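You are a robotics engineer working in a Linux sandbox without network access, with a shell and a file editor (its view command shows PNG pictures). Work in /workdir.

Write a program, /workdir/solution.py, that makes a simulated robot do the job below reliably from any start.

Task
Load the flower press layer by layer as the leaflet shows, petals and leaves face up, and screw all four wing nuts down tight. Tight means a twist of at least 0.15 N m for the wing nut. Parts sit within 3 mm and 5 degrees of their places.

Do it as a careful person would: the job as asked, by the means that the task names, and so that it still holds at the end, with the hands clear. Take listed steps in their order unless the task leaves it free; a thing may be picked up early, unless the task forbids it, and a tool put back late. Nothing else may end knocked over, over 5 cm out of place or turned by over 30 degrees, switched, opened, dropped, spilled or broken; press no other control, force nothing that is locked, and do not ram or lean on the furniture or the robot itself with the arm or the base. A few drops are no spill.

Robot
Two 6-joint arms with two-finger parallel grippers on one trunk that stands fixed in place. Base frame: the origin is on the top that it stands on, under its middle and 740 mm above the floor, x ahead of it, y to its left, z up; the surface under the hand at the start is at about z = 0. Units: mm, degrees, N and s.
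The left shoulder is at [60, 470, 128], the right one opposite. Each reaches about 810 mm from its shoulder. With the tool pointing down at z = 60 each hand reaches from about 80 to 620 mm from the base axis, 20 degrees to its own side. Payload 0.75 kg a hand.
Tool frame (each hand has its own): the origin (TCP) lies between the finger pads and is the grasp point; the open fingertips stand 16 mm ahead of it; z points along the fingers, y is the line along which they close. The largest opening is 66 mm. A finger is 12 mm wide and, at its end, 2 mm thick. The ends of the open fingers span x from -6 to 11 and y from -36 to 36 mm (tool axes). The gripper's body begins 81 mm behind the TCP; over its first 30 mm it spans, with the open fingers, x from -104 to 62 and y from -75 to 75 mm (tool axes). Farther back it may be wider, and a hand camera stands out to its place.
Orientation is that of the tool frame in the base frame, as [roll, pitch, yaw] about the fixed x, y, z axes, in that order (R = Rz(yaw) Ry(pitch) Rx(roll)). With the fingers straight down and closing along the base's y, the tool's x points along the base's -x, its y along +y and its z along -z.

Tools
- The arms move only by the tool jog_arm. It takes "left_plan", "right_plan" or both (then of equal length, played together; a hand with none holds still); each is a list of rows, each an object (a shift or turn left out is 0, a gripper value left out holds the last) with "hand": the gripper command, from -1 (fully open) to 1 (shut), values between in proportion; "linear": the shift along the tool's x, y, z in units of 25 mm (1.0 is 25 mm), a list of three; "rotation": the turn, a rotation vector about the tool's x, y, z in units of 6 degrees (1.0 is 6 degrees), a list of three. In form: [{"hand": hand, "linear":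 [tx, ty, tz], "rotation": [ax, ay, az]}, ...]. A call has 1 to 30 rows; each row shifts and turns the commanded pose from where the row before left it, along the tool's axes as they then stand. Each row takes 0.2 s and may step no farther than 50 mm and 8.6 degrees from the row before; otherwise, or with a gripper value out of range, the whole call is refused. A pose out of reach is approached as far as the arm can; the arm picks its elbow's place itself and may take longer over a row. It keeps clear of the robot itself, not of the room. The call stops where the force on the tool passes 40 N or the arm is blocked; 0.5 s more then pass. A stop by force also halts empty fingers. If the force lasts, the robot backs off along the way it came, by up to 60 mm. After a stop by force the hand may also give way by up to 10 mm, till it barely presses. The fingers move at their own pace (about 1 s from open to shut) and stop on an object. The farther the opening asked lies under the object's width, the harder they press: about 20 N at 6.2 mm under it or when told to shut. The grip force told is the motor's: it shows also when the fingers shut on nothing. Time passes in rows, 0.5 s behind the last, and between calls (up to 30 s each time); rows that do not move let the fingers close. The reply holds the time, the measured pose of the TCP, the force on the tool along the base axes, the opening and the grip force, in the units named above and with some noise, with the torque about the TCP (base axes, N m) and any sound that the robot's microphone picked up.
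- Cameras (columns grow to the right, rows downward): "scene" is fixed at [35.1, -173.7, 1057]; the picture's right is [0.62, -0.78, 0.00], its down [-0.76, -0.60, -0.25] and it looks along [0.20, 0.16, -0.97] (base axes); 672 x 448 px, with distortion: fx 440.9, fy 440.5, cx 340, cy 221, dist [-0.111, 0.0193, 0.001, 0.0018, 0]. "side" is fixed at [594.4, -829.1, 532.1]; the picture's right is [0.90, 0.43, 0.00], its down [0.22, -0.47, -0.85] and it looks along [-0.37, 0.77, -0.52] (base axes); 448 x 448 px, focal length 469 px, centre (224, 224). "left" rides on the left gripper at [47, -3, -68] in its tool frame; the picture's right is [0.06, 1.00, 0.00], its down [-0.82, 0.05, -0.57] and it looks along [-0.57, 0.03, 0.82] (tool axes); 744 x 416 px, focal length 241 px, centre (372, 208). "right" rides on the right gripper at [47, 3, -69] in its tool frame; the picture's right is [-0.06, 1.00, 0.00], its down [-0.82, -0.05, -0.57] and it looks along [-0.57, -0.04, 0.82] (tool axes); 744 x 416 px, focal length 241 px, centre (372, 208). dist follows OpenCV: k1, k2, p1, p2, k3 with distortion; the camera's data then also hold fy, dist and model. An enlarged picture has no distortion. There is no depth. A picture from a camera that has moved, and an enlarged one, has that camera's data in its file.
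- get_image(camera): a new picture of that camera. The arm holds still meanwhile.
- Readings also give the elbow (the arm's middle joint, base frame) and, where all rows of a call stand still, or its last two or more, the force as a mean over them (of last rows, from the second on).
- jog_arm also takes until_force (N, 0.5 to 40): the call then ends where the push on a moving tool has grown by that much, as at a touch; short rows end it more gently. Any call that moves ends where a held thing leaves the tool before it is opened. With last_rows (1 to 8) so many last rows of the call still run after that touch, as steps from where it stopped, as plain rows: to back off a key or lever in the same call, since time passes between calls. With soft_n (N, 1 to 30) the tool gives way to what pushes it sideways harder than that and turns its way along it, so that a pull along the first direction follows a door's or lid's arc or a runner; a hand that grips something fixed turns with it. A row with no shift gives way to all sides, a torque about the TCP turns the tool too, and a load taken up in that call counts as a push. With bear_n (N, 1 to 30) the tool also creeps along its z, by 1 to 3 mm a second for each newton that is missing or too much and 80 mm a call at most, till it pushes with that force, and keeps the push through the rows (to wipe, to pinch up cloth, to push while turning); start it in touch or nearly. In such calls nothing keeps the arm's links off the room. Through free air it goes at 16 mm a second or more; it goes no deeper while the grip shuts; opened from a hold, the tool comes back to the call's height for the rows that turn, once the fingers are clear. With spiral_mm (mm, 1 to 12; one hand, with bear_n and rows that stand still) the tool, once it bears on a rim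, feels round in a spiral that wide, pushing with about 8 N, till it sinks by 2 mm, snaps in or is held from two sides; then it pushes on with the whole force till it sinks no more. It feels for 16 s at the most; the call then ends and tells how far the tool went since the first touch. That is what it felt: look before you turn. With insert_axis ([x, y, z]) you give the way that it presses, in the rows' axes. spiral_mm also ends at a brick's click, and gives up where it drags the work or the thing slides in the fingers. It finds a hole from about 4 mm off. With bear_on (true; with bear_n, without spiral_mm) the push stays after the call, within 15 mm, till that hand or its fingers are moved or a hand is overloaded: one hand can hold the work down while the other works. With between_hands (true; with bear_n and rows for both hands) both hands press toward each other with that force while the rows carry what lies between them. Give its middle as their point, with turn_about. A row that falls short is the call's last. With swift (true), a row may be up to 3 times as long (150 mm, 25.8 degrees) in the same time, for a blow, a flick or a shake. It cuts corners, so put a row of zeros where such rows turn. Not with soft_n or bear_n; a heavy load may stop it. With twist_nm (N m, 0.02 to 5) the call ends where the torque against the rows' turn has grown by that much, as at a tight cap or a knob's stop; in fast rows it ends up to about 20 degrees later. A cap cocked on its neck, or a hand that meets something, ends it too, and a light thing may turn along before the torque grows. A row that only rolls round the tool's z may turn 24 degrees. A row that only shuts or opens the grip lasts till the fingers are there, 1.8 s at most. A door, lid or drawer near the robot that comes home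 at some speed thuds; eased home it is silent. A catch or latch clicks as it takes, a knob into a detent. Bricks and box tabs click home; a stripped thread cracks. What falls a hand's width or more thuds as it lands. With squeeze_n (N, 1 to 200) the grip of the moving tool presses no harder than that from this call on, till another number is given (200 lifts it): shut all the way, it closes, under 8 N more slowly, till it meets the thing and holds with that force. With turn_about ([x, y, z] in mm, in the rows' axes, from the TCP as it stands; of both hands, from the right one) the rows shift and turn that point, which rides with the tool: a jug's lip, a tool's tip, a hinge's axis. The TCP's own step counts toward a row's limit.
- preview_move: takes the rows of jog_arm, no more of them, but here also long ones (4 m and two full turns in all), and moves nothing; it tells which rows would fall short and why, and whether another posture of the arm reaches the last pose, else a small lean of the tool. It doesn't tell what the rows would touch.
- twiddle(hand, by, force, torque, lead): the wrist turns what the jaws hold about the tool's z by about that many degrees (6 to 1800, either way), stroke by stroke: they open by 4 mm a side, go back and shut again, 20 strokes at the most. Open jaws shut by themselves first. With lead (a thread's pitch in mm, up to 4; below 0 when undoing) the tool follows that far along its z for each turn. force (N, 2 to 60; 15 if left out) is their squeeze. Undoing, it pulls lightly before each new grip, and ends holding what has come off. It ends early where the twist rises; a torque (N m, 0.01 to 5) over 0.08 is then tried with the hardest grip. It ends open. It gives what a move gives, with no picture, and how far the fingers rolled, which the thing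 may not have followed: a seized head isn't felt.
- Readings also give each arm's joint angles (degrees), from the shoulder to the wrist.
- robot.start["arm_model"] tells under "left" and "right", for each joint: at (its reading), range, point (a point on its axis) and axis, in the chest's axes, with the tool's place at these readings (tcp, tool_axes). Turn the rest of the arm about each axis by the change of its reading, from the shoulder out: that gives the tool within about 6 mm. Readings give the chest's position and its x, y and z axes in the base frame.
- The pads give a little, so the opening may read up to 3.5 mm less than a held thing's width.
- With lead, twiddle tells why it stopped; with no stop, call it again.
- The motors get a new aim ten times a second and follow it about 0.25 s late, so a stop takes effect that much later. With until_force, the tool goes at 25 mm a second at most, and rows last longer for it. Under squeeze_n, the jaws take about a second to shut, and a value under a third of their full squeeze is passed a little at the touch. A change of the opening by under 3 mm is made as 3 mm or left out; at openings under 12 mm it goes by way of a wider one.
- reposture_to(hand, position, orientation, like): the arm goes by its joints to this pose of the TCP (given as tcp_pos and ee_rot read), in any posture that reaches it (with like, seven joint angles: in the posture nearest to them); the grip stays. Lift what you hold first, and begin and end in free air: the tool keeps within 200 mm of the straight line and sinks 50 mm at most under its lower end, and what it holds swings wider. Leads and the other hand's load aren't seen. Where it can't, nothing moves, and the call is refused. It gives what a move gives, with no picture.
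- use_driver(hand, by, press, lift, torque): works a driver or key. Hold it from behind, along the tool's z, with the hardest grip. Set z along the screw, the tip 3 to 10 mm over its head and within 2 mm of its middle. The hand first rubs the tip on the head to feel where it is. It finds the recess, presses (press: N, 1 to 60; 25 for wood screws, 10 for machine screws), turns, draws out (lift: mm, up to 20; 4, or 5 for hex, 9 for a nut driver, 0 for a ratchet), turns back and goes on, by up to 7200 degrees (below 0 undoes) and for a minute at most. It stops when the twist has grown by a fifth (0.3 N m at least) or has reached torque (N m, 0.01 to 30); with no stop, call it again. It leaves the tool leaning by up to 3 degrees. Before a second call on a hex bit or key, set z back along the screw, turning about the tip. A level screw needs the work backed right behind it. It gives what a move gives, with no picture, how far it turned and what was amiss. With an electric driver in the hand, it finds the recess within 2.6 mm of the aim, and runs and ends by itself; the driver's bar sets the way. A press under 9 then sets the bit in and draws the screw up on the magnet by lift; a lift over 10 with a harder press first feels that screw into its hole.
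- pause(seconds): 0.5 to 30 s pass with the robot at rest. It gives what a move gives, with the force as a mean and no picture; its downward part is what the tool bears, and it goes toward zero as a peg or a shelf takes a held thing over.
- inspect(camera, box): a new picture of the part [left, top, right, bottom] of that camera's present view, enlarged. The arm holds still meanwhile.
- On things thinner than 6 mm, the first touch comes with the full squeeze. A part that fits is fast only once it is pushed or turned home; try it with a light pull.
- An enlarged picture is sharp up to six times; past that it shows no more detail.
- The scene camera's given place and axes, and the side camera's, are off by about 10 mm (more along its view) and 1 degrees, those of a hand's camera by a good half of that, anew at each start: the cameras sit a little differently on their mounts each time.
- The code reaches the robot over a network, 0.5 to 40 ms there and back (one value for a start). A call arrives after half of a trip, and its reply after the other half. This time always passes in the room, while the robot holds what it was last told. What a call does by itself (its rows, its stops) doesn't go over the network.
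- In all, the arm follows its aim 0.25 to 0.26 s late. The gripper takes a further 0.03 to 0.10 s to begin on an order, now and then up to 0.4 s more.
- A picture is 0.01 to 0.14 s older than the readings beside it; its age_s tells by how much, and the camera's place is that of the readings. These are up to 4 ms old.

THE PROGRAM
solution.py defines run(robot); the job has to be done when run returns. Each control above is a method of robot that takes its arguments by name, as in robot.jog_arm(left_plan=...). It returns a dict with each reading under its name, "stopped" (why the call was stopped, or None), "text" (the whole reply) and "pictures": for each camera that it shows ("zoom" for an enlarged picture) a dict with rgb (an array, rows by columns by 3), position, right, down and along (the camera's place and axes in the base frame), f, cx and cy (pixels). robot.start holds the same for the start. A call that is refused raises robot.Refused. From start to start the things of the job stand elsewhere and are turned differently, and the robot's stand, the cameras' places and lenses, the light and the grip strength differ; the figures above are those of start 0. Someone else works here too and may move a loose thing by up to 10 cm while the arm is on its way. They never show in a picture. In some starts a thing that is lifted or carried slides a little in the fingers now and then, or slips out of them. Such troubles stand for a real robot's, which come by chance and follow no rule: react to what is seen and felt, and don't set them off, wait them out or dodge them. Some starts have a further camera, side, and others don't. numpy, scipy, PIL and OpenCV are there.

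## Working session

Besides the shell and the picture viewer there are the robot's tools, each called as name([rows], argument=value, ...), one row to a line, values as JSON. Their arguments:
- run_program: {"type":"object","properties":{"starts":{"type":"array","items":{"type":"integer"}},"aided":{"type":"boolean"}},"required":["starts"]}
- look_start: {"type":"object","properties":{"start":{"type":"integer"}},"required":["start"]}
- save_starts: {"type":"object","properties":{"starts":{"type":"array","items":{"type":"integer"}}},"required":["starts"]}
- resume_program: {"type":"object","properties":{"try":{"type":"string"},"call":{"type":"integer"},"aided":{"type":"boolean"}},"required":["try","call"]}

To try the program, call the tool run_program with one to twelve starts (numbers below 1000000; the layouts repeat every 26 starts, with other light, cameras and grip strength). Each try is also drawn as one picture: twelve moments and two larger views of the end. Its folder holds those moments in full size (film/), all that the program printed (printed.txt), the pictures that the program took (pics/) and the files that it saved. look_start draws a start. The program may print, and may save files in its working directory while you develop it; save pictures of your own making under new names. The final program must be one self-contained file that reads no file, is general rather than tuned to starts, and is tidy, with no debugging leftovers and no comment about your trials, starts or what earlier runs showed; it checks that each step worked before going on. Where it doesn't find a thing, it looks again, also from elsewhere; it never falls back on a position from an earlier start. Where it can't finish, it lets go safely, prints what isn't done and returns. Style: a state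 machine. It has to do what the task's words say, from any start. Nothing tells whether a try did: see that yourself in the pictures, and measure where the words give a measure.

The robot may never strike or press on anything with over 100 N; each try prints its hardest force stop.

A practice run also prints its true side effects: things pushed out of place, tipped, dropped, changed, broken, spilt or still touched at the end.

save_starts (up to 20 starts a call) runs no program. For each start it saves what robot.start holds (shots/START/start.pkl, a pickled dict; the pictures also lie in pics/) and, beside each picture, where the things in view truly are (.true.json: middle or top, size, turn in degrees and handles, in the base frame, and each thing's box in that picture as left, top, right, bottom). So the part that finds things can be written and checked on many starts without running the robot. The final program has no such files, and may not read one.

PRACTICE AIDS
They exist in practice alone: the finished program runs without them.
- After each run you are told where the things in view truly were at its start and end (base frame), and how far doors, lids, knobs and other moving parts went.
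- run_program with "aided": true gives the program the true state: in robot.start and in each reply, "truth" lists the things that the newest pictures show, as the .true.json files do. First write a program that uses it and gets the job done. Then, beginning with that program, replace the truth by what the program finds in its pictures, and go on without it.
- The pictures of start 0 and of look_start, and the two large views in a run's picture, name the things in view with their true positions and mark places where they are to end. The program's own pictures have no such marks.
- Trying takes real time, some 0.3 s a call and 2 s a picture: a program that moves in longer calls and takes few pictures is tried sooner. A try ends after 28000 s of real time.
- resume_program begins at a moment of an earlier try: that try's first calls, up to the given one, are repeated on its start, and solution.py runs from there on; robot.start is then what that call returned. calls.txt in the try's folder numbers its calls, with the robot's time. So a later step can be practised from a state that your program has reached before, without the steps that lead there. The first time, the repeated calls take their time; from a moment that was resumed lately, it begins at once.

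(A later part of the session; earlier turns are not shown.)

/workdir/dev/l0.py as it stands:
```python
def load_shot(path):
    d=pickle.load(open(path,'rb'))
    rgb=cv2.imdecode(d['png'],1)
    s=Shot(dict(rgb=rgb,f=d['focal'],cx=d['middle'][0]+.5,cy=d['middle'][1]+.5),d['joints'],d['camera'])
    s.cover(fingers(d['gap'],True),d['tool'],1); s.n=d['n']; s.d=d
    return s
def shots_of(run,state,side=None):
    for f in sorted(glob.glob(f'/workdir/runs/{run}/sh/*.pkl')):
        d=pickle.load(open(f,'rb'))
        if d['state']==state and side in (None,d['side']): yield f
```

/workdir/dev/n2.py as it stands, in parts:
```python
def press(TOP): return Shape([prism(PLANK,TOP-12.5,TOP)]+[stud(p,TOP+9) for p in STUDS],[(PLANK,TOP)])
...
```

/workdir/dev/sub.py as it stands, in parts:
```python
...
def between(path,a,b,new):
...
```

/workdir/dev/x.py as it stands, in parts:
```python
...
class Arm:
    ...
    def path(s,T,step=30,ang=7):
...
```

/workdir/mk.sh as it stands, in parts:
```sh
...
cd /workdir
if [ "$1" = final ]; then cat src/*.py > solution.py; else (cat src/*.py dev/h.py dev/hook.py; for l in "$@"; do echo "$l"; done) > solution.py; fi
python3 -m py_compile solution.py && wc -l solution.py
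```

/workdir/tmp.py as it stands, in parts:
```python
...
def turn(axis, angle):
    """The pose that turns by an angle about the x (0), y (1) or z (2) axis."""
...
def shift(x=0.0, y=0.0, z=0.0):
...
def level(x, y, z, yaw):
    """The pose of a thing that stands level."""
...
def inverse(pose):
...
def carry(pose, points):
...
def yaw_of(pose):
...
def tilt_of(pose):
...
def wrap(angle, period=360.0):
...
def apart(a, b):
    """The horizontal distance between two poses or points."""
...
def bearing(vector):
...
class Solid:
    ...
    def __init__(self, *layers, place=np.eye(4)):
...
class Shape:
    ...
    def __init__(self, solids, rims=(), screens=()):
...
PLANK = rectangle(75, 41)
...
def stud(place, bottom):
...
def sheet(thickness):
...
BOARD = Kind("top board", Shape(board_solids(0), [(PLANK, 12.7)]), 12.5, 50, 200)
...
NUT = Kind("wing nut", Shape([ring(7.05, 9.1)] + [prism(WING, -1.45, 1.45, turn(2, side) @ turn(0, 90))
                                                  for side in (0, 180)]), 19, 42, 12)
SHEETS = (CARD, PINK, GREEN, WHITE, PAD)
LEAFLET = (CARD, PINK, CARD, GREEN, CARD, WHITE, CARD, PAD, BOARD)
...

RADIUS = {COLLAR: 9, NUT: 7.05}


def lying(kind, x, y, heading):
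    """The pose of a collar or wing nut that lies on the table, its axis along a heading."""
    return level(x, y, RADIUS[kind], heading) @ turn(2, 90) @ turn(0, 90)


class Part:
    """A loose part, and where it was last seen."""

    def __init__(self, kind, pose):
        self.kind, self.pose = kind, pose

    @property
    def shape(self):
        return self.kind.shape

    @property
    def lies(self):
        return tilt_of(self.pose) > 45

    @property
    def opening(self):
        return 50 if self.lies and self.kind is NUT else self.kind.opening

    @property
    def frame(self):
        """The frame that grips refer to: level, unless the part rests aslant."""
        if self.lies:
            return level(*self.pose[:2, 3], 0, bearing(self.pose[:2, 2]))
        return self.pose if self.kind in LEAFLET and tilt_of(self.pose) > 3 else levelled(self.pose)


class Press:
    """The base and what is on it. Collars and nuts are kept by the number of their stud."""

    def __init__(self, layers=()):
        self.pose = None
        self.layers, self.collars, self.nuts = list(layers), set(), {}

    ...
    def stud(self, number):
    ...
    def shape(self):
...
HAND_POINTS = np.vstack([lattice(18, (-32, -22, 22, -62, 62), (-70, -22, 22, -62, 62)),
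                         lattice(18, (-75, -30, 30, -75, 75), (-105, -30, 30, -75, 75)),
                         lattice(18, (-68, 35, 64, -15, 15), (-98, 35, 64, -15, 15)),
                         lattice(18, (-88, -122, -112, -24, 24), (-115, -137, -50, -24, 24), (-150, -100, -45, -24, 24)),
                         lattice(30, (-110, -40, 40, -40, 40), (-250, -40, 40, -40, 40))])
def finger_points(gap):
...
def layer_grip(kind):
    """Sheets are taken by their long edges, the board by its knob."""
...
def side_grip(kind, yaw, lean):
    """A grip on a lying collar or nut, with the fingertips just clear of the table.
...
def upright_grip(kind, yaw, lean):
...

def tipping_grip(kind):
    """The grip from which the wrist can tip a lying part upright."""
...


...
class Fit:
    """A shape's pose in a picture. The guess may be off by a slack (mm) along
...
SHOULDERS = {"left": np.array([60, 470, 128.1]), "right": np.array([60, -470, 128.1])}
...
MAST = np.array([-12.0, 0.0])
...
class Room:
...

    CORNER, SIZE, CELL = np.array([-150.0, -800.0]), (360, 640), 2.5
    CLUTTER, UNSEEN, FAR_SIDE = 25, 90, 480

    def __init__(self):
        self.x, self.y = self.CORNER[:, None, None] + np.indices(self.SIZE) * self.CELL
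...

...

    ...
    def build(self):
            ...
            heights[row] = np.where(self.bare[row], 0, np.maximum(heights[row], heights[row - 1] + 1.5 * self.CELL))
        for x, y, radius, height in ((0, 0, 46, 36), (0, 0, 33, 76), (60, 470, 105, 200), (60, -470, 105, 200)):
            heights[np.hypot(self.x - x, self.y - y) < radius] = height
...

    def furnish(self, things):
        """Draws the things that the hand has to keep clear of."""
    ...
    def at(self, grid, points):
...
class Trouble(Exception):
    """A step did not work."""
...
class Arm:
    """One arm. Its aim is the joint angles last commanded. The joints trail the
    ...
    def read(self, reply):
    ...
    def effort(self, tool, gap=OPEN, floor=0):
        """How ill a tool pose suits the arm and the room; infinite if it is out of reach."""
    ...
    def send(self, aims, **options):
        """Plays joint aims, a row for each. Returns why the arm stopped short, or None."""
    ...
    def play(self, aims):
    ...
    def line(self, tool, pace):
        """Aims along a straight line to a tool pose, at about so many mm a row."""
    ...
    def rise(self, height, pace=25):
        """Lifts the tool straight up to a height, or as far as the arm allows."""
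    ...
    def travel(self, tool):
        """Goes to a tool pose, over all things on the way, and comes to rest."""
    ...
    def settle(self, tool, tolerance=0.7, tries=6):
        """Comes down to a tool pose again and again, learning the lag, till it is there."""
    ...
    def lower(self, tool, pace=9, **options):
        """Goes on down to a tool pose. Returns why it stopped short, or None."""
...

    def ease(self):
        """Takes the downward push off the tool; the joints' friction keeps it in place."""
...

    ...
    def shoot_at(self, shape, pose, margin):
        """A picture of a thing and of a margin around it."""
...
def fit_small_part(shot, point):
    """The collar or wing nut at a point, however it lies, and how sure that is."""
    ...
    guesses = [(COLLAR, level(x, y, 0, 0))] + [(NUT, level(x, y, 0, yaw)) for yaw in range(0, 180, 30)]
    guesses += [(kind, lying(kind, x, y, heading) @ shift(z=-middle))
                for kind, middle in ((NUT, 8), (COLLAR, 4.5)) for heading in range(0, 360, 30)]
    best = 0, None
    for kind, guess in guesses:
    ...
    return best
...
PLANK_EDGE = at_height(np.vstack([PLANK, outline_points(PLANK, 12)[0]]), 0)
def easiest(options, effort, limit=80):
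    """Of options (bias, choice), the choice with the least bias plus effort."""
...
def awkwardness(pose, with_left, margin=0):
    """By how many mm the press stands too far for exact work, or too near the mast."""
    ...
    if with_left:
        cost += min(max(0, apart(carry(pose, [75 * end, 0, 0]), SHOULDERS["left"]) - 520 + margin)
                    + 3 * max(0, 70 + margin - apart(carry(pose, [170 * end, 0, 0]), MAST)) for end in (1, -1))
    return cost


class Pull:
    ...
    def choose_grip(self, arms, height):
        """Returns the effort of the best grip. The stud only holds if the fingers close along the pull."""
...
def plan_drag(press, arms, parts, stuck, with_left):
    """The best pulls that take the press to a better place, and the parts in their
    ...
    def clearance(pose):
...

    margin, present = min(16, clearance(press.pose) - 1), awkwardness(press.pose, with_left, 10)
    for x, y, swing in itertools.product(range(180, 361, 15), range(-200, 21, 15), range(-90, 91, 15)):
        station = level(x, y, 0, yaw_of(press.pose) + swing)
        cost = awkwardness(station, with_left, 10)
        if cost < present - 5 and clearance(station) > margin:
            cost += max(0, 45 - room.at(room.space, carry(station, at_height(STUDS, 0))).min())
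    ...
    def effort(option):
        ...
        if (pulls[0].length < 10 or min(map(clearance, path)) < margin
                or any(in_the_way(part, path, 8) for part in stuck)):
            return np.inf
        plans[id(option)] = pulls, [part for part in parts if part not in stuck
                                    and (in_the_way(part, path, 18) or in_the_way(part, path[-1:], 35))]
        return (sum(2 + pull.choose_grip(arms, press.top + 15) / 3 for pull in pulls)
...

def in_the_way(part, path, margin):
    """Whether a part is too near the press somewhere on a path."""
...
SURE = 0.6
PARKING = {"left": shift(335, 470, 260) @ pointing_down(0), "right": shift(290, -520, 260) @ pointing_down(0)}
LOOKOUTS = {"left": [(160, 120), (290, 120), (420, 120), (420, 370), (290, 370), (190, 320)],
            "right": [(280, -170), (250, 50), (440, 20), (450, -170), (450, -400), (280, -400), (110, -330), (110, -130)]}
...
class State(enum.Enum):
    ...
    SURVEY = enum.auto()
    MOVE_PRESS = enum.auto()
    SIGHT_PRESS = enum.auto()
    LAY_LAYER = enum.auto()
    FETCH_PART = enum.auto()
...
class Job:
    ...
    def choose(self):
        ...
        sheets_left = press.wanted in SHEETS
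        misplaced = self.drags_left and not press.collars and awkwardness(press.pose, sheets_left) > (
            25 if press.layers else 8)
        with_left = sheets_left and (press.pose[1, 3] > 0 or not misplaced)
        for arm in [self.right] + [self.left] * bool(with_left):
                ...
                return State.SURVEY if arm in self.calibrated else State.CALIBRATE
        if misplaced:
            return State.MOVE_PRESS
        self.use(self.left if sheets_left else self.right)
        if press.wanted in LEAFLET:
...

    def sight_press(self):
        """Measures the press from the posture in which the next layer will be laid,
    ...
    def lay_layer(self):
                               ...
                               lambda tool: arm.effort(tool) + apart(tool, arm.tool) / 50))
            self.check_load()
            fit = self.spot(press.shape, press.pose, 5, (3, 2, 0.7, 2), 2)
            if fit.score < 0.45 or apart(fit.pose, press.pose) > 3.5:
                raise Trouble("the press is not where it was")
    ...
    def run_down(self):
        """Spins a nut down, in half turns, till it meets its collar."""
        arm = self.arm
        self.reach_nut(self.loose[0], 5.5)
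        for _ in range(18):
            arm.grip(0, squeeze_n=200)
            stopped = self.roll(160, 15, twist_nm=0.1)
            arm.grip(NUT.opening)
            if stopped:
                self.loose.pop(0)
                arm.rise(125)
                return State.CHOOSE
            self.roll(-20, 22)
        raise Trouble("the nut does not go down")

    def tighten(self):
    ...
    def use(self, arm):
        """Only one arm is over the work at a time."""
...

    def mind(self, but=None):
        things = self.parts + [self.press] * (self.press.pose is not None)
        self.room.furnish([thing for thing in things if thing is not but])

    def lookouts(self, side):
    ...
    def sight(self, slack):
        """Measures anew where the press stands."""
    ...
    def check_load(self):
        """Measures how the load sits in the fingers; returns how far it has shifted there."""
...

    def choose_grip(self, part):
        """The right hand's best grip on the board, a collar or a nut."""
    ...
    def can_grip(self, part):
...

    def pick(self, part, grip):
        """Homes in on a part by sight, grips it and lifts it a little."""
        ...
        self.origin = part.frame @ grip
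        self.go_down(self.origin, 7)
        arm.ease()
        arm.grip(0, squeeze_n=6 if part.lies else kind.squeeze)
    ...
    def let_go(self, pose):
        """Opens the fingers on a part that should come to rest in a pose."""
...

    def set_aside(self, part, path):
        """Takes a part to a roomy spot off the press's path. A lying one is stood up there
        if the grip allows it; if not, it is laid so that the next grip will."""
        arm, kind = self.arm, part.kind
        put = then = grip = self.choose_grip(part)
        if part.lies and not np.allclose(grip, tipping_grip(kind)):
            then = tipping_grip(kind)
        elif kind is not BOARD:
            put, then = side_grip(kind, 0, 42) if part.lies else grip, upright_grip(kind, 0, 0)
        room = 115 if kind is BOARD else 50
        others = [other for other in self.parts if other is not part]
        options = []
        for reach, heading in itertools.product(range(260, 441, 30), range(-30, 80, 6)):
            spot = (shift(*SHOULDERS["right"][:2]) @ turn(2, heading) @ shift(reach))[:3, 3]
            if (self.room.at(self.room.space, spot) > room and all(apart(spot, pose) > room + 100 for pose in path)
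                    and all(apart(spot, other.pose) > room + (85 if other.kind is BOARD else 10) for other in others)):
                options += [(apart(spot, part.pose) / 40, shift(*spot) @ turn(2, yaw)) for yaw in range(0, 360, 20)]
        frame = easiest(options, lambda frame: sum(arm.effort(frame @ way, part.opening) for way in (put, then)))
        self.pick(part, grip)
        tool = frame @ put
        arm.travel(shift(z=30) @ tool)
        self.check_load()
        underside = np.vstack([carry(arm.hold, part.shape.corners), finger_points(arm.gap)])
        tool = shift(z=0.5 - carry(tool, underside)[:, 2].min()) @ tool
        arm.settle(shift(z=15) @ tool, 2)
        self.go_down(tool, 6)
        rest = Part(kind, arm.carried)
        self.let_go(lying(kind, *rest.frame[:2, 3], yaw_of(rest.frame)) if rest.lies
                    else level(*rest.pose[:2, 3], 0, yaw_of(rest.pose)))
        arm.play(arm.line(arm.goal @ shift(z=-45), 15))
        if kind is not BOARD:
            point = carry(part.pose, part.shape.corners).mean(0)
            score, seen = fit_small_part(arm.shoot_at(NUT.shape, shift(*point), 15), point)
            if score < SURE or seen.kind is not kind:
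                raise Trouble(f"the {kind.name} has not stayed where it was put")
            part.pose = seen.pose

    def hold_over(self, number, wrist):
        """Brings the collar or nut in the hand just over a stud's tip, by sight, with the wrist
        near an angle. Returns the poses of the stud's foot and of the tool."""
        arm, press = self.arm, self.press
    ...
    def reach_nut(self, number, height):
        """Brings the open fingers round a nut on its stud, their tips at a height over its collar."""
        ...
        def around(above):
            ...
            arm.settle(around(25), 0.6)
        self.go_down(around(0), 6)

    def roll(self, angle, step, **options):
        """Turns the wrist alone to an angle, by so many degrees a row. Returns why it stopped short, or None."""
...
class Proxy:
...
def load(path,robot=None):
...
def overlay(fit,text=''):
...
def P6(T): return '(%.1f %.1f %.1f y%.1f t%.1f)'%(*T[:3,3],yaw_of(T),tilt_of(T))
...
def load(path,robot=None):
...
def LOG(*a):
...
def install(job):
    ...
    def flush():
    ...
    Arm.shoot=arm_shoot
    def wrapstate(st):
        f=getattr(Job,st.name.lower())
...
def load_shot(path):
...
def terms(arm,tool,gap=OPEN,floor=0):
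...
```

View /workdir/v/a.jpg

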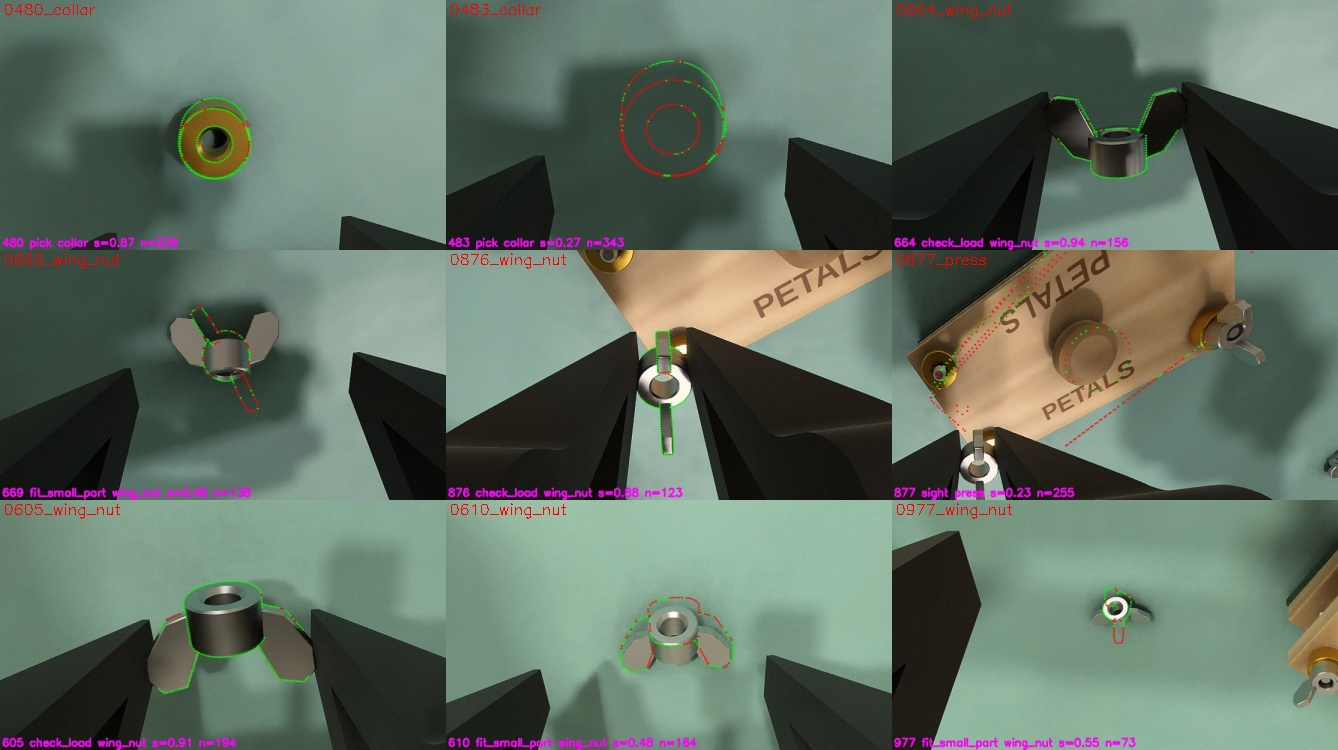

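```bash
cd /workdir && R=runs/045_start2; grep -E '==|parts' $R/trace.txt | cut -c1-420 | head -14; awk '$1>=831 && $1<=837' runs/045_start1/log.txt | cut -c1-170; cat > dev/t1.py <<'E'
run='045_start2'
for f in sorted(glob.glob(f'/workdir/runs/{run}/st/*MOVE_PRESS.pkl')):
    job=load(f); parts=[p for p in job.parts if p.kind not in SHEETS]
    stuck=[p for p in parts if not job.can_grip(p)]; job.mind()
    pulls,bl=plan_drag(job.press,[a for a in (job.right,job.left) if a in job.calibrated],parts,stuck,True)
    print(f[-19:],P6(job.press.pose),'stuck',[P6(p.pose) for p in stuck],'block',[P6(p.pose) for p in bl],[P6(p.path[-1]) for p in pulls])
p=min(parts,key=lambda p:apart(p.pose,np.array([113,-12]))); job.mind(p)
for yaw in range(0,360,90):
    for lean in (-28,-14,0,14,28): print(yaw,lean,terms(job.right,p.frame@side_grip(NUT,yaw,lean),50))
E
cat solution.py dev/l0.py dev/room.py dev/t1.py > tmp.py && python3 tmp.py | cut -c1-250
```

```text
[2 0s] == PREPARE right L0 C0 N0 
[10 14s] == FIND_PRESS right L0 C0 N0 
[14 18s] == CALIBRATE right L0 C0 N0 (299.4 69.0 0.0 y11.9 t0.0)
[30 58s] == SURVEY right L0 C0 N0 (303.8 70.1 0.0 y11.2 t0.0)
[54 86s] parts top board(425.1 -142.9 -1.1 y144.7 t0.0) wing nut(289.1 -220.6 6.9 y-68.3 t93.8) wing nut(283.8 -118.6 6.7 y162.5 t87.7) wing nut(315.3 -295.6 6.9 y105.5 t90.2) collar(328.1 -367.4 -0.7 y0.0 t0.1) collar(477.7 -25.9 -0.9 y0.0 t0.2) collar(187.1 -255.6 -0.8 y-0.0 t0.2) collar(69.6 -188.3 0.8 y0.0 t0.1) wing nut(115.2 -21.4 7.6 y-162.7 t89.1)
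[55 92s] == CALIBRATE left L0 C0 N0 (303.8 70.1 0.0 y11.2 t0.0)
[79 164s] == SURVEY right L0 C0 N0 (302.7 71.6 0.0 y11.3 t0.0)
[103 193s] parts wing nut(283.3 -117.2 6.6 y162.7 t87.6) wing nut(288.4 -219.3 7.1 y-69.1 t90.8) wing nut(315.0 -294.1 6.9 y105.5 t90.4) collar(327.8 -365.8 -0.6 y0.0 t0.1) top board(425.8 -141.2 -0.5 y144.5 t0.0) collar(476.7 -23.8 -0.9 y0.0 t0.2) collar(186.2 -254.7 -0.8 y-0.0 t0.2) collar(68.7 -187.1 0.9 y-0.0 t0.1) wing nut(113.9 -20.1 7.4 y-162.5 t89.0)
[104 200s] == SURVEY left L0 C0 N0 (302.7 71.6 0.0 y11.3 t0.0)
[116 218s] parts card(240.5 242.1 16.3 y171.8 t0.0) white blotter(414.2 220.8 16.7 y174.8 t0.0) pink blotter(424.1 309.6 17.9 y171.9 t0.0) green blotter(445.1 487.9 16.3 y174.9 t0.0) pad(435.2 398.8 16.8 y173.4 t0.0) card(270.5 508.8 16.2 y172.0 t0.0) card(249.5 330.3 17.2 y173.5 t0.0) card(260.0 419.8 16.5 y175.0 t0.0)
[116 218s] == MOVE_PRESS left L0 C0 N0 (302.7 71.6 0.0 y11.3 t0.0)
[137 251s] == FIND_PRESS left L0 C0 N0 (195.1 -49.0 0.4 y71.2 t0.0)
[143 264s] == SIGHT_PRESS left L0 C0 N0 (178.6 -36.9 0.0 y86.6 t0.0)
[147 272s] == LAY_LAYER left L0 C0 N0 (178.7 -37.6 0.4 y86.7 t0.0)
831 jog_arm 1387.4 right 13 {'twist_nm': 0.1} [303.2, -105.6, 80.7] [55.6, 21.2, 0.0, 89.5, 1.6, 71.2, 159.8] [-0.1, -0.1, 0.3] [-0.14, 0.09, 0.05] 16.4 28.9
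832 jog_arm 1388.5 right 1 {} [304.0, -106.0, 80.5] [55.5, 21.2, 0.0, 89.5, 1.6, 71.1, 160.3] [0.5, 1.2, 0.5] [-0.2, 0.06, 0.04] 42.4 0.0
833 jog_arm 1390.8 right 9 {} [304.2, -106.1, 80.6] [55.5, 21.2, 0.0, 89.5, 1.6, 71.1, -18.8] [-3.7, -5.2, -0.7] [0.21, 0.0, -0.04] 42.4 0.1
834 jog_arm 1392.0 right 1 {'squeeze_n': 200} [303.4, -105.1, 80.8] [55.6, 21.2, 0.0, 89.5, 1.7, 71.0, -19.6] [-0.4, 1.0, 0.6] [-0.15, 0.09, 0.0] 16.6 29.4
835 jog_arm 1393.5 right 13 {'twist_nm': 0.1} [296.4, -100.3, 80.7] [56.6, 21.2, 0.0, 89.5, 1.9, 71.0, 24.5] [-0.6, 4.2, 0.0] [-0.18, 0.07, 0.03] 16.6 28.9 stopped in row
836 jog_arm 1394.6 right 1 {} [304.0, -105.3, 80.7] [55.5, 21.2, 0.0, 89.5, 1.8, 71.0, 24.4] [0.5, 1.6, 0.8] [0.12, -0.01, 0.0] 41.5 0.1
837 jog_arm 1396.1 right 5 {} [302.3, -107.3, 127.0] [55.5, 19.0, 0.0, 83.8, 1.7, 80.3, 24.3] [1.5, 2.2, -5.1] [0.19, -0.06, -0.04] 41.5 0.0
0116_MOVE_PRESS.pkl (302.7 71.6 0.0 y11.3 t0.0) stuck [] block [] ['(195.0 -50.0 0.0 y71.2 t0.0)']
0 -28 strain 7 intr 58.2 crowd 2 joints [ 88.  50.  55.  -9. 101. -20.]
0 -14 strain 0 intr 21.6 crowd 0 joints [ 86.  39.  73.  -5.  81. -21.]
0 0 strain 0 intr 1.2 crowd 0 joints [ 84.  30.  87.  -0.  62. -24.]
0 14 strain 0 intr 0.0 crowd 0 joints [ 81.  23. 100.   9.  44. -33.]
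0 28 strain 11 intr 0.0 crowd 0 joints [ 78.  19. 112.  30.  27. -54.]
90 -28 strain 0 intr 58.2 crowd 0 joints [ 96.  26. 101. -35.  53. -81.]
90 -14 strain 0 intr 23.4 crowd 0 joints [ 90.  26.  97. -17.  54. -99.]
90 0 strain 0 intr 10.5 crowd 0 joints [  84.   28.   92.   -0.   60. -114.]
90 14 strain 0 intr 9.8 crowd 0 joints [  78.   32.   85.   13.   70. -125.]
90 28 strain 0 intr 0.0 crowd 0 joints [  73.   38.   78.   23.   81. -132.]
180 -28 strain 12 intr 0.0 crowd 0 joints [ 78.  19. 114.  31.  26. 124.]
180 -14 strain 0 intr 0.0 crowd 0 joints [ 81.  22. 102.   9.  43. 147.]
180 0 strain 5 intr 1.2 crowd 0 joints [ 84.  29.  90.  -0.  61. 155.]
180 14 strain 9 intr 11.2 crowd 0 joints [ 86.  38.  75.  -5.  80. 159.]
180 28 strain 14 intr 31.7 crowd 0 joints [ 88.  48.  58.  -9. 100. 160.]
270 -28 strain 0 intr 36.8 crowd 0 joints [73. 39. 77. 23. 82. 48.]
270 -14 strain 0 intr 4.9 crowd 0 joints [77. 33. 84. 13. 70. 54.]
270 0 strain 0 intr 0.0 crowd 0 joints [83. 28. 91. -0. 61. 65.]
270 14 strain 0 intr 17.9 crowd 0 joints [ 89.  26.  96. -16.  54.  80.]
270 28 strain 0 intr 44.9 crowd 0 joints [ 95.  26. 100. -35.  53.  98.]
```

View /workdir/start0/pics/000_side.png

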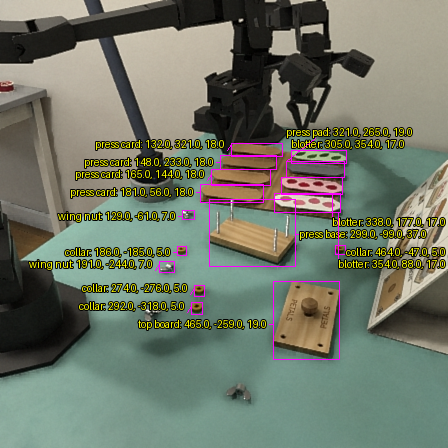

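```bash
cd /workdir && python3 - <<'E'
import sys; sys.path.insert(0,'dev'); from sub import *
# things
between('b_things.py', "\nRADIUS = {", "class Part:", '''RADIUS = {COLLAR: 9, NUT: 7.05}
DROOP = 29.5  # degrees by which a lying nut may have tipped onto its wings


def lying(kind, x, y, heading, droop=0):
    """The pose of a collar or wing nut that lies on the table, its axis along a heading."""
    tipped = shift(9.1) @ turn(1, droop) @ shift(-9.1)
    return level(x, y, 0, heading) @ tipped @ shift(z=RADIUS[kind]) @ turn(2, 90) @ turn(0, 90)


''')
sub('b_things.py', """    @property
    def opening(self):
        return 50""", """    @property
    def droop(self):
        return DROOP if tilt_of(self.pose) > 90 + DROOP / 2 else 0

    @property
    def opening(self):
        return 50""",
"""def tipping_grip(kind):""", """def grounded(tool, load):
    \"\"\"A tool pose, raised or lowered till the lowest of some points (tool frame) is just over the table.\"\"\"
    return shift(z=0.5 - carry(tool, load)[:, 2].min()) @ tool


def tipping_grip(kind):""")
sub('f_find.py', """    guesses += [(kind, lying(kind, x, y, heading) @ shift(z=-middle))
                for kind, middle in ((NUT, 8), (COLLAR, 4.5)) for heading in range(0, 360, 30)]
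""", """    guesses += [(kind, level(x, y, 0, heading) @ lying(kind, -middle, 0, 0, droop))
                for kind, middle, droop in ((NUT, 8, 0), (NUT, 9, DROOP), (COLLAR, 4.5, 0))
                for heading in range(0, 360, 30)]
""")
sub('e_a_room.py', "((0, 0, 46, 36), (0, 0, 33, 76), (60, 470, 105, 200), (60, -470, 105, 200))", "self.ROBOT",
"    CLUTTER, UNSEEN, FAR_SIDE = 25, 90, 480\n", "    CLUTTER, UNSEEN, FAR_SIDE = 25, 90, 480\n    ROBOT = [(0, 0, 46, 36), (0, 0, 33, 76)] + [(60, y, *size) for y in (470, -470) for size in ((125, 25), (68, 200))]\n")
sub('e_b_arm.py', """    def ease(self):""", """    def creep(self, tool, pace=9):
        \"\"\"Like lower, but the last mm are made step by step, so as not to overshoot.\"\"\"
        stopped = self.lower(shift(z=3) @ tool, pace)
        for _ in range(6):
            over = self.tool[2, 3] - tool[2, 3]
            if stopped or over < 0.6:
                break
            stopped = self.send(self.line(shift(z=-min(over, 1.5)) @ self.goal, pace)[-1:])
        return stopped

    def ease(self):""")
sub('g_plan.py', """        cost += min(max(0, apart(carry(pose, [75 * end, 0, 0]), SHOULDERS["left"]) - 520 + margin)
                    + 3 * max(0, 70 + margin - apart(carry(pose, [170 * end, 0, 0]), MAST)) for end in (1, -1))
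    return cost
""", """        cost += min(strain_of_laying(pose @ turn(2, flip), margin) for flip in (0, 180))
    return cost


def strain_of_laying(seat, margin):
    \"\"\"How far the left wrist would be too far out, too twisted or too near the mast in laying a sheet.\"\"\"
    reach = carry(seat, [75, 0, 0]) - SHOULDERS["left"]
    return (max(0, np.hypot(*reach[:2]) - 520 + margin)
            + 2 * max(0, abs(wrap(yaw_of(seat) - bearing(reach))) - 142 + margin)
            + 3 * max(0, 70 + margin - apart(carry(seat, [170, 0, 0]), MAST)))
""",
"""    margin, present = min(16, clearance(press.pose) - 1), awkwardness(press.pose, with_left, 10)
""", """    def badness(pose):
        return awkwardness(pose, with_left, 10) + sum(max(0, 60 - distance(part, [pose])) for part in stuck)

    margin, present = min(16, clearance(press.pose) - 1), badness(press.pose)
""", "        cost = awkwardness(station, with_left, 10)\n", "        cost = badness(station)\n",
"or any(in_the_way(part, path, 8) for part in stuck)):", "or any(distance(part, path) < min(8, distance(part, [press.pose])) for part in stuck)):",
"and (in_the_way(part, path, 18) or in_the_way(part, path[-1:], 35))]", "and (distance(part, path) < 18 or distance(part, path[-1:]) < 40)]")
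between('g_plan.py', "def in_the_way(", None, '''def distance(part, path):
    """How near a part is to the press on a path."""
    points = carry(part.pose, PLANK_EDGE if part.kind is BOARD else part.shape.corners)
    return min(np.maximum(abs(carry(inverse(pose), points)[:, :2]) - PLANK[1], 0).sum(1).min() for pose in path)
''')
sub('h_job.py', "(420, 370), (290, 370), (190, 320)]", "(420, 340), (480, 470), (290, 370), (190, 320)]",
"""        misplaced = self.drags_left and not press.collars and awkwardness(press.pose, sheets_left) > (
            25 if press.layers else 8)
""", """        misplaced = self.drags_left and not press.collars and awkwardness(press.pose, sheets_left) > (
            25 if press.layers else 8)
""",
"""        if misplaced:
            return State.MOVE_PRESS
""", """        hemmed_in = [] if misplaced or press.layers else self.hemmed_in()
        if any(self.can_grip(part) for part in hemmed_in):
            return State.MAKE_ROOM
        if misplaced or (hemmed_in and self.drags_left):
            return State.MOVE_PRESS
""",
"    MOVE_PRESS = enum.auto()\n", "    MOVE_PRESS = enum.auto()\n    MAKE_ROOM = enum.auto()\n",
"    def sight_press(self):", '''    def make_room(self):
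        """Takes a part away from beside the press while the hand still gets at it."""
        self.use(self.right)
        self.set_aside(next(part for part in self.hemmed_in() if self.can_grip(part)), [self.press.pose])
        return State.CHOOSE

    def sight_press(self):''',
"""    def mind(self, but=None):
        things = self.parts + [self.press] * (self.press.pose is not None)
        self.room.furnish([thing for thing in things if thing is not but])
""", """    def mind(self, but=None, press=None):
        \"\"\"Has the hand keep clear of the press and of all parts but one.\"\"\"
        things = self.parts + [press or self.press] * (self.press.pose is not None)
        self.room.furnish([thing for thing in things if thing is not but])
""",
"""        self.go_down(self.origin, 7)
""", """        self.go_down(self.origin, 7, exact=True)
""",
"""        self.reach_nut(self.loose[0], 5.5)
        for _ in range(18):
            arm.grip(0, squeeze_n=200)
            stopped = self.roll(160, 15, twist_nm=0.1)
            arm.grip(NUT.opening)
            if stopped:
                self.loose.pop(0)
                arm.rise(125)
                return State.CHOOSE
            self.roll(-20, 22)
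        raise Trouble("the nut does not go down")
""", """        self.reach_nut(self.loose[0], 8)
        for stroke in range(9):
            if stroke:
                self.roll(-20, 22)
            arm.grip(0, squeeze_n=200)
            stopped = arm.gap > 15.5 or self.roll(160, 18 if stroke < 6 else 9, twist_nm=0.1)
            arm.grip(NUT.opening)
            if stopped:
                break
        self.loose.pop(0)
        arm.rise(125)
        return State.CHOOSE
""", "Spins a nut down, in half turns, till it meets its collar.", "Spins a nut down, in half turns, till it is close over its collar.",
"        self.go_down(around(0), 6)\n", "        self.go_down(around(0), 6, exact=True)\n",
"""        self.check_load()
        self.sight(5)
        arm.settle(over(press.stud(number), yaw, 32), 1)""", """        self.check_load()
        self.sight(10)
        arm.settle(over(press.stud(number), yaw, 32), 1)""")
between('h_job.py', "    def choose_grip(self, part):", "    def pick(self, part, grip):", '''    def choose_grip(self, part, press=None):
        """The right hand's best grip on the board, a collar or a nut."""
        kind = part.kind
        if kind is BOARD:
            grips = [(0, turn(2, flip) @ layer_grip(BOARD)) for flip in (0, 180)]
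        elif part.droop:
            grips = [(abs(lean + 14) / 4, side_grip(kind, yaw, lean if yaw == 0 else -lean))
                     for yaw in (0, 180) for lean in (-28, -14, 0)]
        elif part.lies:
            grips = [(0, tipping_grip(kind))] + [(15 + abs(lean) / 4 + yaw % 180 / 4, side_grip(kind, yaw, lean))
                                                 for yaw in range(0, 360, 90) for lean in (-28, -14, 0, 14, 28)]
        else:
            grips = [(lean and 12 + lean / 3, upright_grip(kind, yaw, lean))
                     for yaw in range(0, 360, 15 if kind is COLLAR else 180) for lean in (0, 10, 20, 30)]
        self.mind(part, press)
        return easiest(grips, lambda grip: self.right.effort(part.frame @ grip, part.opening))

    def can_grip(self, part, press=None):
        try:
            return self.choose_grip(part, press) is not None
        except Trouble:
            return False

    def hemmed_in(self):
        """The parts from which the loaded press would keep the hand."""
        loaded = Press(LEAFLET, self.press.pose)
        return [part for part in self.parts if part.kind not in SHEETS
                and distance(part, [loaded.pose]) < 60 and not self.can_grip(part, loaded)]

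    def go_down(self, tool, pace=9, exact=False):
        stopped = (self.arm.creep if exact else self.arm.lower)(tool, pace)
        if stopped:
            raise Trouble(stopped)

''')
between('h_job.py', "    def set_aside(self, part, path):", "    def hold_over(self", '''    def set_aside(self, part, path):
        """Takes a part to a roomy spot off the press's path. A lying one is stood up there
        if the grip allows it; if not, it is laid so that the next grip will."""
        arm, kind = self.arm, part.kind
        grip = self.choose_grip(part)
        swing, then = 0, grip if kind is BOARD else upright_grip(kind, 0, 0)
        if part.lies and not part.droop and np.allclose(grip, tipping_grip(kind)):
            swing = 70
        elif part.lies:
            swing, then = part.droop, tipping_grip(kind)
        load = np.vstack([carry(inverse(part.frame @ grip) @ part.pose, part.shape.corners), finger_points(0)])
        put = grounded(turn(1, -swing) @ grip, load)
        frame = easiest(self.free_spots(part, path),
                        lambda frame: sum(arm.effort(frame @ way, part.opening) for way in (put, then)))
        self.pick(part, grip)
        arm.travel(shift(z=30) @ frame @ put)
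        self.check_load()
        tool = grounded(frame @ put, np.vstack([carry(arm.hold, part.shape.corners), finger_points(arm.gap)]))
        arm.settle(shift(z=15) @ tool, 2)
        self.go_down(tool, 6, exact=True)
        self.let_go(arm.carried)
        arm.play(arm.line(arm.goal @ shift(z=-45), 15))
        if kind is not BOARD:
            point = carry(part.pose, part.shape.corners).mean(0)
            score, seen = fit_small_part(arm.shoot_at(NUT.shape, shift(*point), 15), point)
            if score < SURE or seen.kind is not kind:
                raise Trouble(f"the {kind.name} has not stayed where it was put")
            part.pose = seen.pose

    def free_spots(self, part, path):
        """Places on the table for a part, each with a bias against the far ones."""
        room = 115 if part.kind is BOARD else 50
        others = [other for other in self.parts if other is not part]
        for reach, heading in itertools.product(range(260, 441, 30), range(-30, 80, 6)):
            spot = (shift(*SHOULDERS["right"][:2]) @ turn(2, heading) @ shift(reach))[:3, 3]
            if (self.room.at(self.room.space, spot) > room and all(apart(spot, pose) > room + 100 for pose in path)
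                    and all(apart(spot, other.pose) > room + (85 if other.kind is BOARD else 10) for other in others)):
                yield from ((apart(spot, part.pose) / 40, shift(*spot) @ turn(2, yaw)) for yaw in range(0, 360, 20))

''')
sub('b_things.py', """    def __init__(self, layers=()):
        self.pose = None
""", """    def __init__(self, layers=(), pose=None):
        self.pose = pose
""")
s=open('dev/hook.py').read()
s=s.replace("    def wrapstate(st):","""    creep=Arm.creep
    def arm_creep(a,tool,*x):
        n=job.robot.n; r=creep(a,tool,*x); flush(); LOG('   creep',job.robot.n-n,'calls, miss',a.tool[:3,3]-tool[:3,3]); return r
    Arm.creep=arm_creep
    def wrapstate(st):""")
open('dev/hook.py','w').write(s)
E
./mk.sh; cat > dev/t1.py <<'E'
import time
os.makedirs('v/o',exist_ok=True)
for f in glob.glob('v/o/*'): os.remove(f)
for run,n,pt in (('045_start1',669,(163,-170)),('045_start3',610,(283,-233)),('045_start3',977,(288,-234)),('045_start3',961,(288,-234))):
    s=load_shot(f'/workdir/runs/{run}/sh/{n:04d}.pkl'); t=time.time()
    sc,p=fit_small_part(s,np.r_[pt,6]); print(n,'%.2f'%sc,p.kind.name,P6(p.pose),p.droop,time.time()-t)
    cv2.imwrite(f'v/o/{n}.jpg',overlay(Fit(s,p.shape,p.pose,0,0,(2,2,5,5))))
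print(P6(lying(NUT,0,0,0,DROOP)),carry(lying(NUT,0,0,0,DROOP),NUT.shape.corners)[:,2].min())
print(side_grip(NUT,0,42)); p=Part(NUT,lying(NUT,0,0,0)); g=tipping_grip(NUT)
ld=np.vstack([carry(inverse(g)@p.pose,NUT.shape.corners),finger_points(0)]); put=grounded(turn(1,-70)@g,ld); print(put,P6(put@inverse(g)@p.pose))
p=Part(NUT,lying(NUT,0,0,0,DROOP))
for yaw in (0,180):
  for lean in (-28,-14,0):
    g=p.frame@side_grip(NUT,yaw,lean if yaw==0 else -lean); h=inverse(g)@p.pose
    put=grounded(turn(1,-DROOP)@g,np.vstack([carry(h,NUT.shape.corners),finger_points(0)])); print(yaw,lean,P6(put@h),'tool tilt',180-tilt_of(put),carry(put,HAND_POINTS)[:,2].min(), carry(h,[[16,0,11.3],[16.35,0,16.2]])[:,[0,2]].ravel())
E
cat solution.py dev/l0.py dev/room.py dev/t1.py > tmp.py && python3 tmp.py | cut -c1-250;  python3 dev/m.py v/a.jpg 2 0.6 v/o/*
```

```text
2111 solution.py
669 0.78 wing nut (162.8 -169.5 9.3 y49.1 t118.5) 29.5 0.8041207790374756
610 0.92 wing nut (281.7 -234.0 10.4 y90.0 t119.3) 29.5 0.5826759338378906
977 0.90 wing nut (283.2 -234.9 10.5 y89.6 t119.3) 29.5 0.31768345832824707
961 0.86 wing nut (282.2 -234.9 10.3 y90.2 t120.0) 29.5 0.5466845035552979
(4.7 0.0 10.6 y90.0 t119.5) -0.0010013477608836752
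[[-0.74  0.    0.67 12.92]
 [ 0.    1.    0.    0.  ]
 [-0.67  0.   -0.74 18.71]
 [ 0.    0.    0.    1.  ]]
[[-0.74  0.    0.67 -7.39]
 [ 0.    1.    0.    0.  ]
 [-0.67  0.   -0.74 25.1 ]
 [ 0.    0.    0.    1.  ]] (-6.6 0.0 2.8 y90.0 t20.0)
0 -28 (-1.2 -0.0 7.5 y90.0 t90.0) tool tilt 1.5000000000000284 53.3177742124783 [ 4.74 14.24 -0.16 14.36]
0 -14 (-1.2 -0.0 7.6 y90.0 t90.0) tool tilt 15.5 47.27002315752488 [ 6.56 13.5   1.84 14.81]
0 0 (-1.2 0.0 7.5 y90.0 t90.0) tool tilt 29.5 38.81304328920068 [ 8.16 11.75  3.9  14.16]
180 -28 (-1.2 0.0 7.6 y90.0 t90.0) tool tilt 1.499999999999801 53.10835862601532 [ 3.26 14.24  8.16 14.36]
180 -14 (-1.2 -0.0 7.5 y90.0 t90.0) tool tilt 15.499999999999972 45.13211614889883 [ 1.44 13.5   6.16 14.81]
180 0 (-1.2 0.0 7.6 y90.0 t90.0) tool tilt 29.49999999999997 34.371217770660635 [-0.16 11.75  4.1  14.16]
```

View /workdir/v/a.jpg

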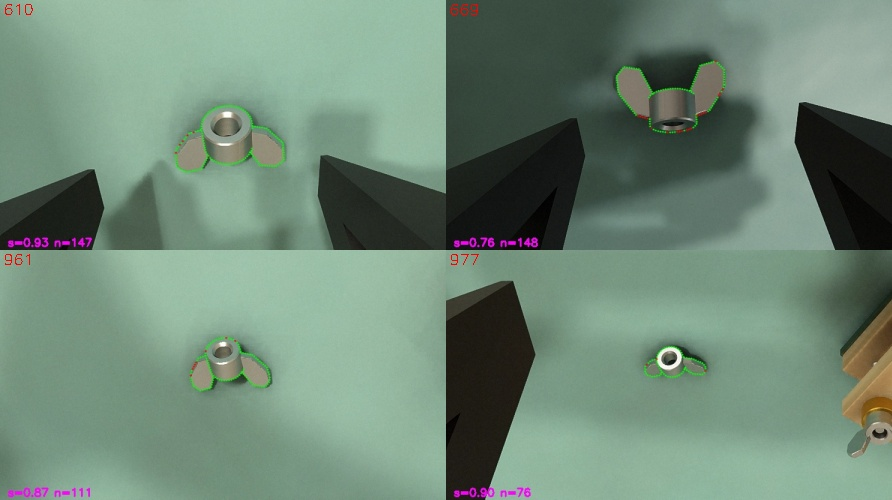

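```bash
cd /workdir && ls && wc -l src/*.py && cat mk.sh && ls runs | tail -20
```

```text
__pycache__
a2.py
a3.py
dev
lay.py
mk.sh
mont.py
pics
runs
shots
solution.py
src
start0
t1.py
t2.py
t3.py
t4.py
t5.py
t6.py
t7.py
t8.py
t9.py
tmp.py
tr.py
v
  148 src/a_geometry.py
  208 src/b_things.py
  175 src/c_shot.py
  152 src/d_kin.py
   85 src/e_a_room.py
  258 src/e_b_arm.py
  131 src/f_find.py
  109 src/g_plan.py
  724 src/h_job.py
 1990 total
#!/bin/bash
# usage: mk.sh [python lines appended]   |  mk.sh final
cd /workdir
if [ "$1" = final ]; then cat src/*.py > solution.py; else (cat src/*.py dev/h.py dev/hook.py; for l in "$@"; do echo "$l"; done) > solution.py; fi
python3 -m py_compile solution.py && wc -l solution.py
036_start25
036_start3
036_start4
036_start5
036_start7
037_start0
038_start0
038_start8
039_start8
040_start8
041_start8
042_start8
043_start8
044_start8
045_start0
045_start1
045_start2
045_start3
045_start5
045_start7
```

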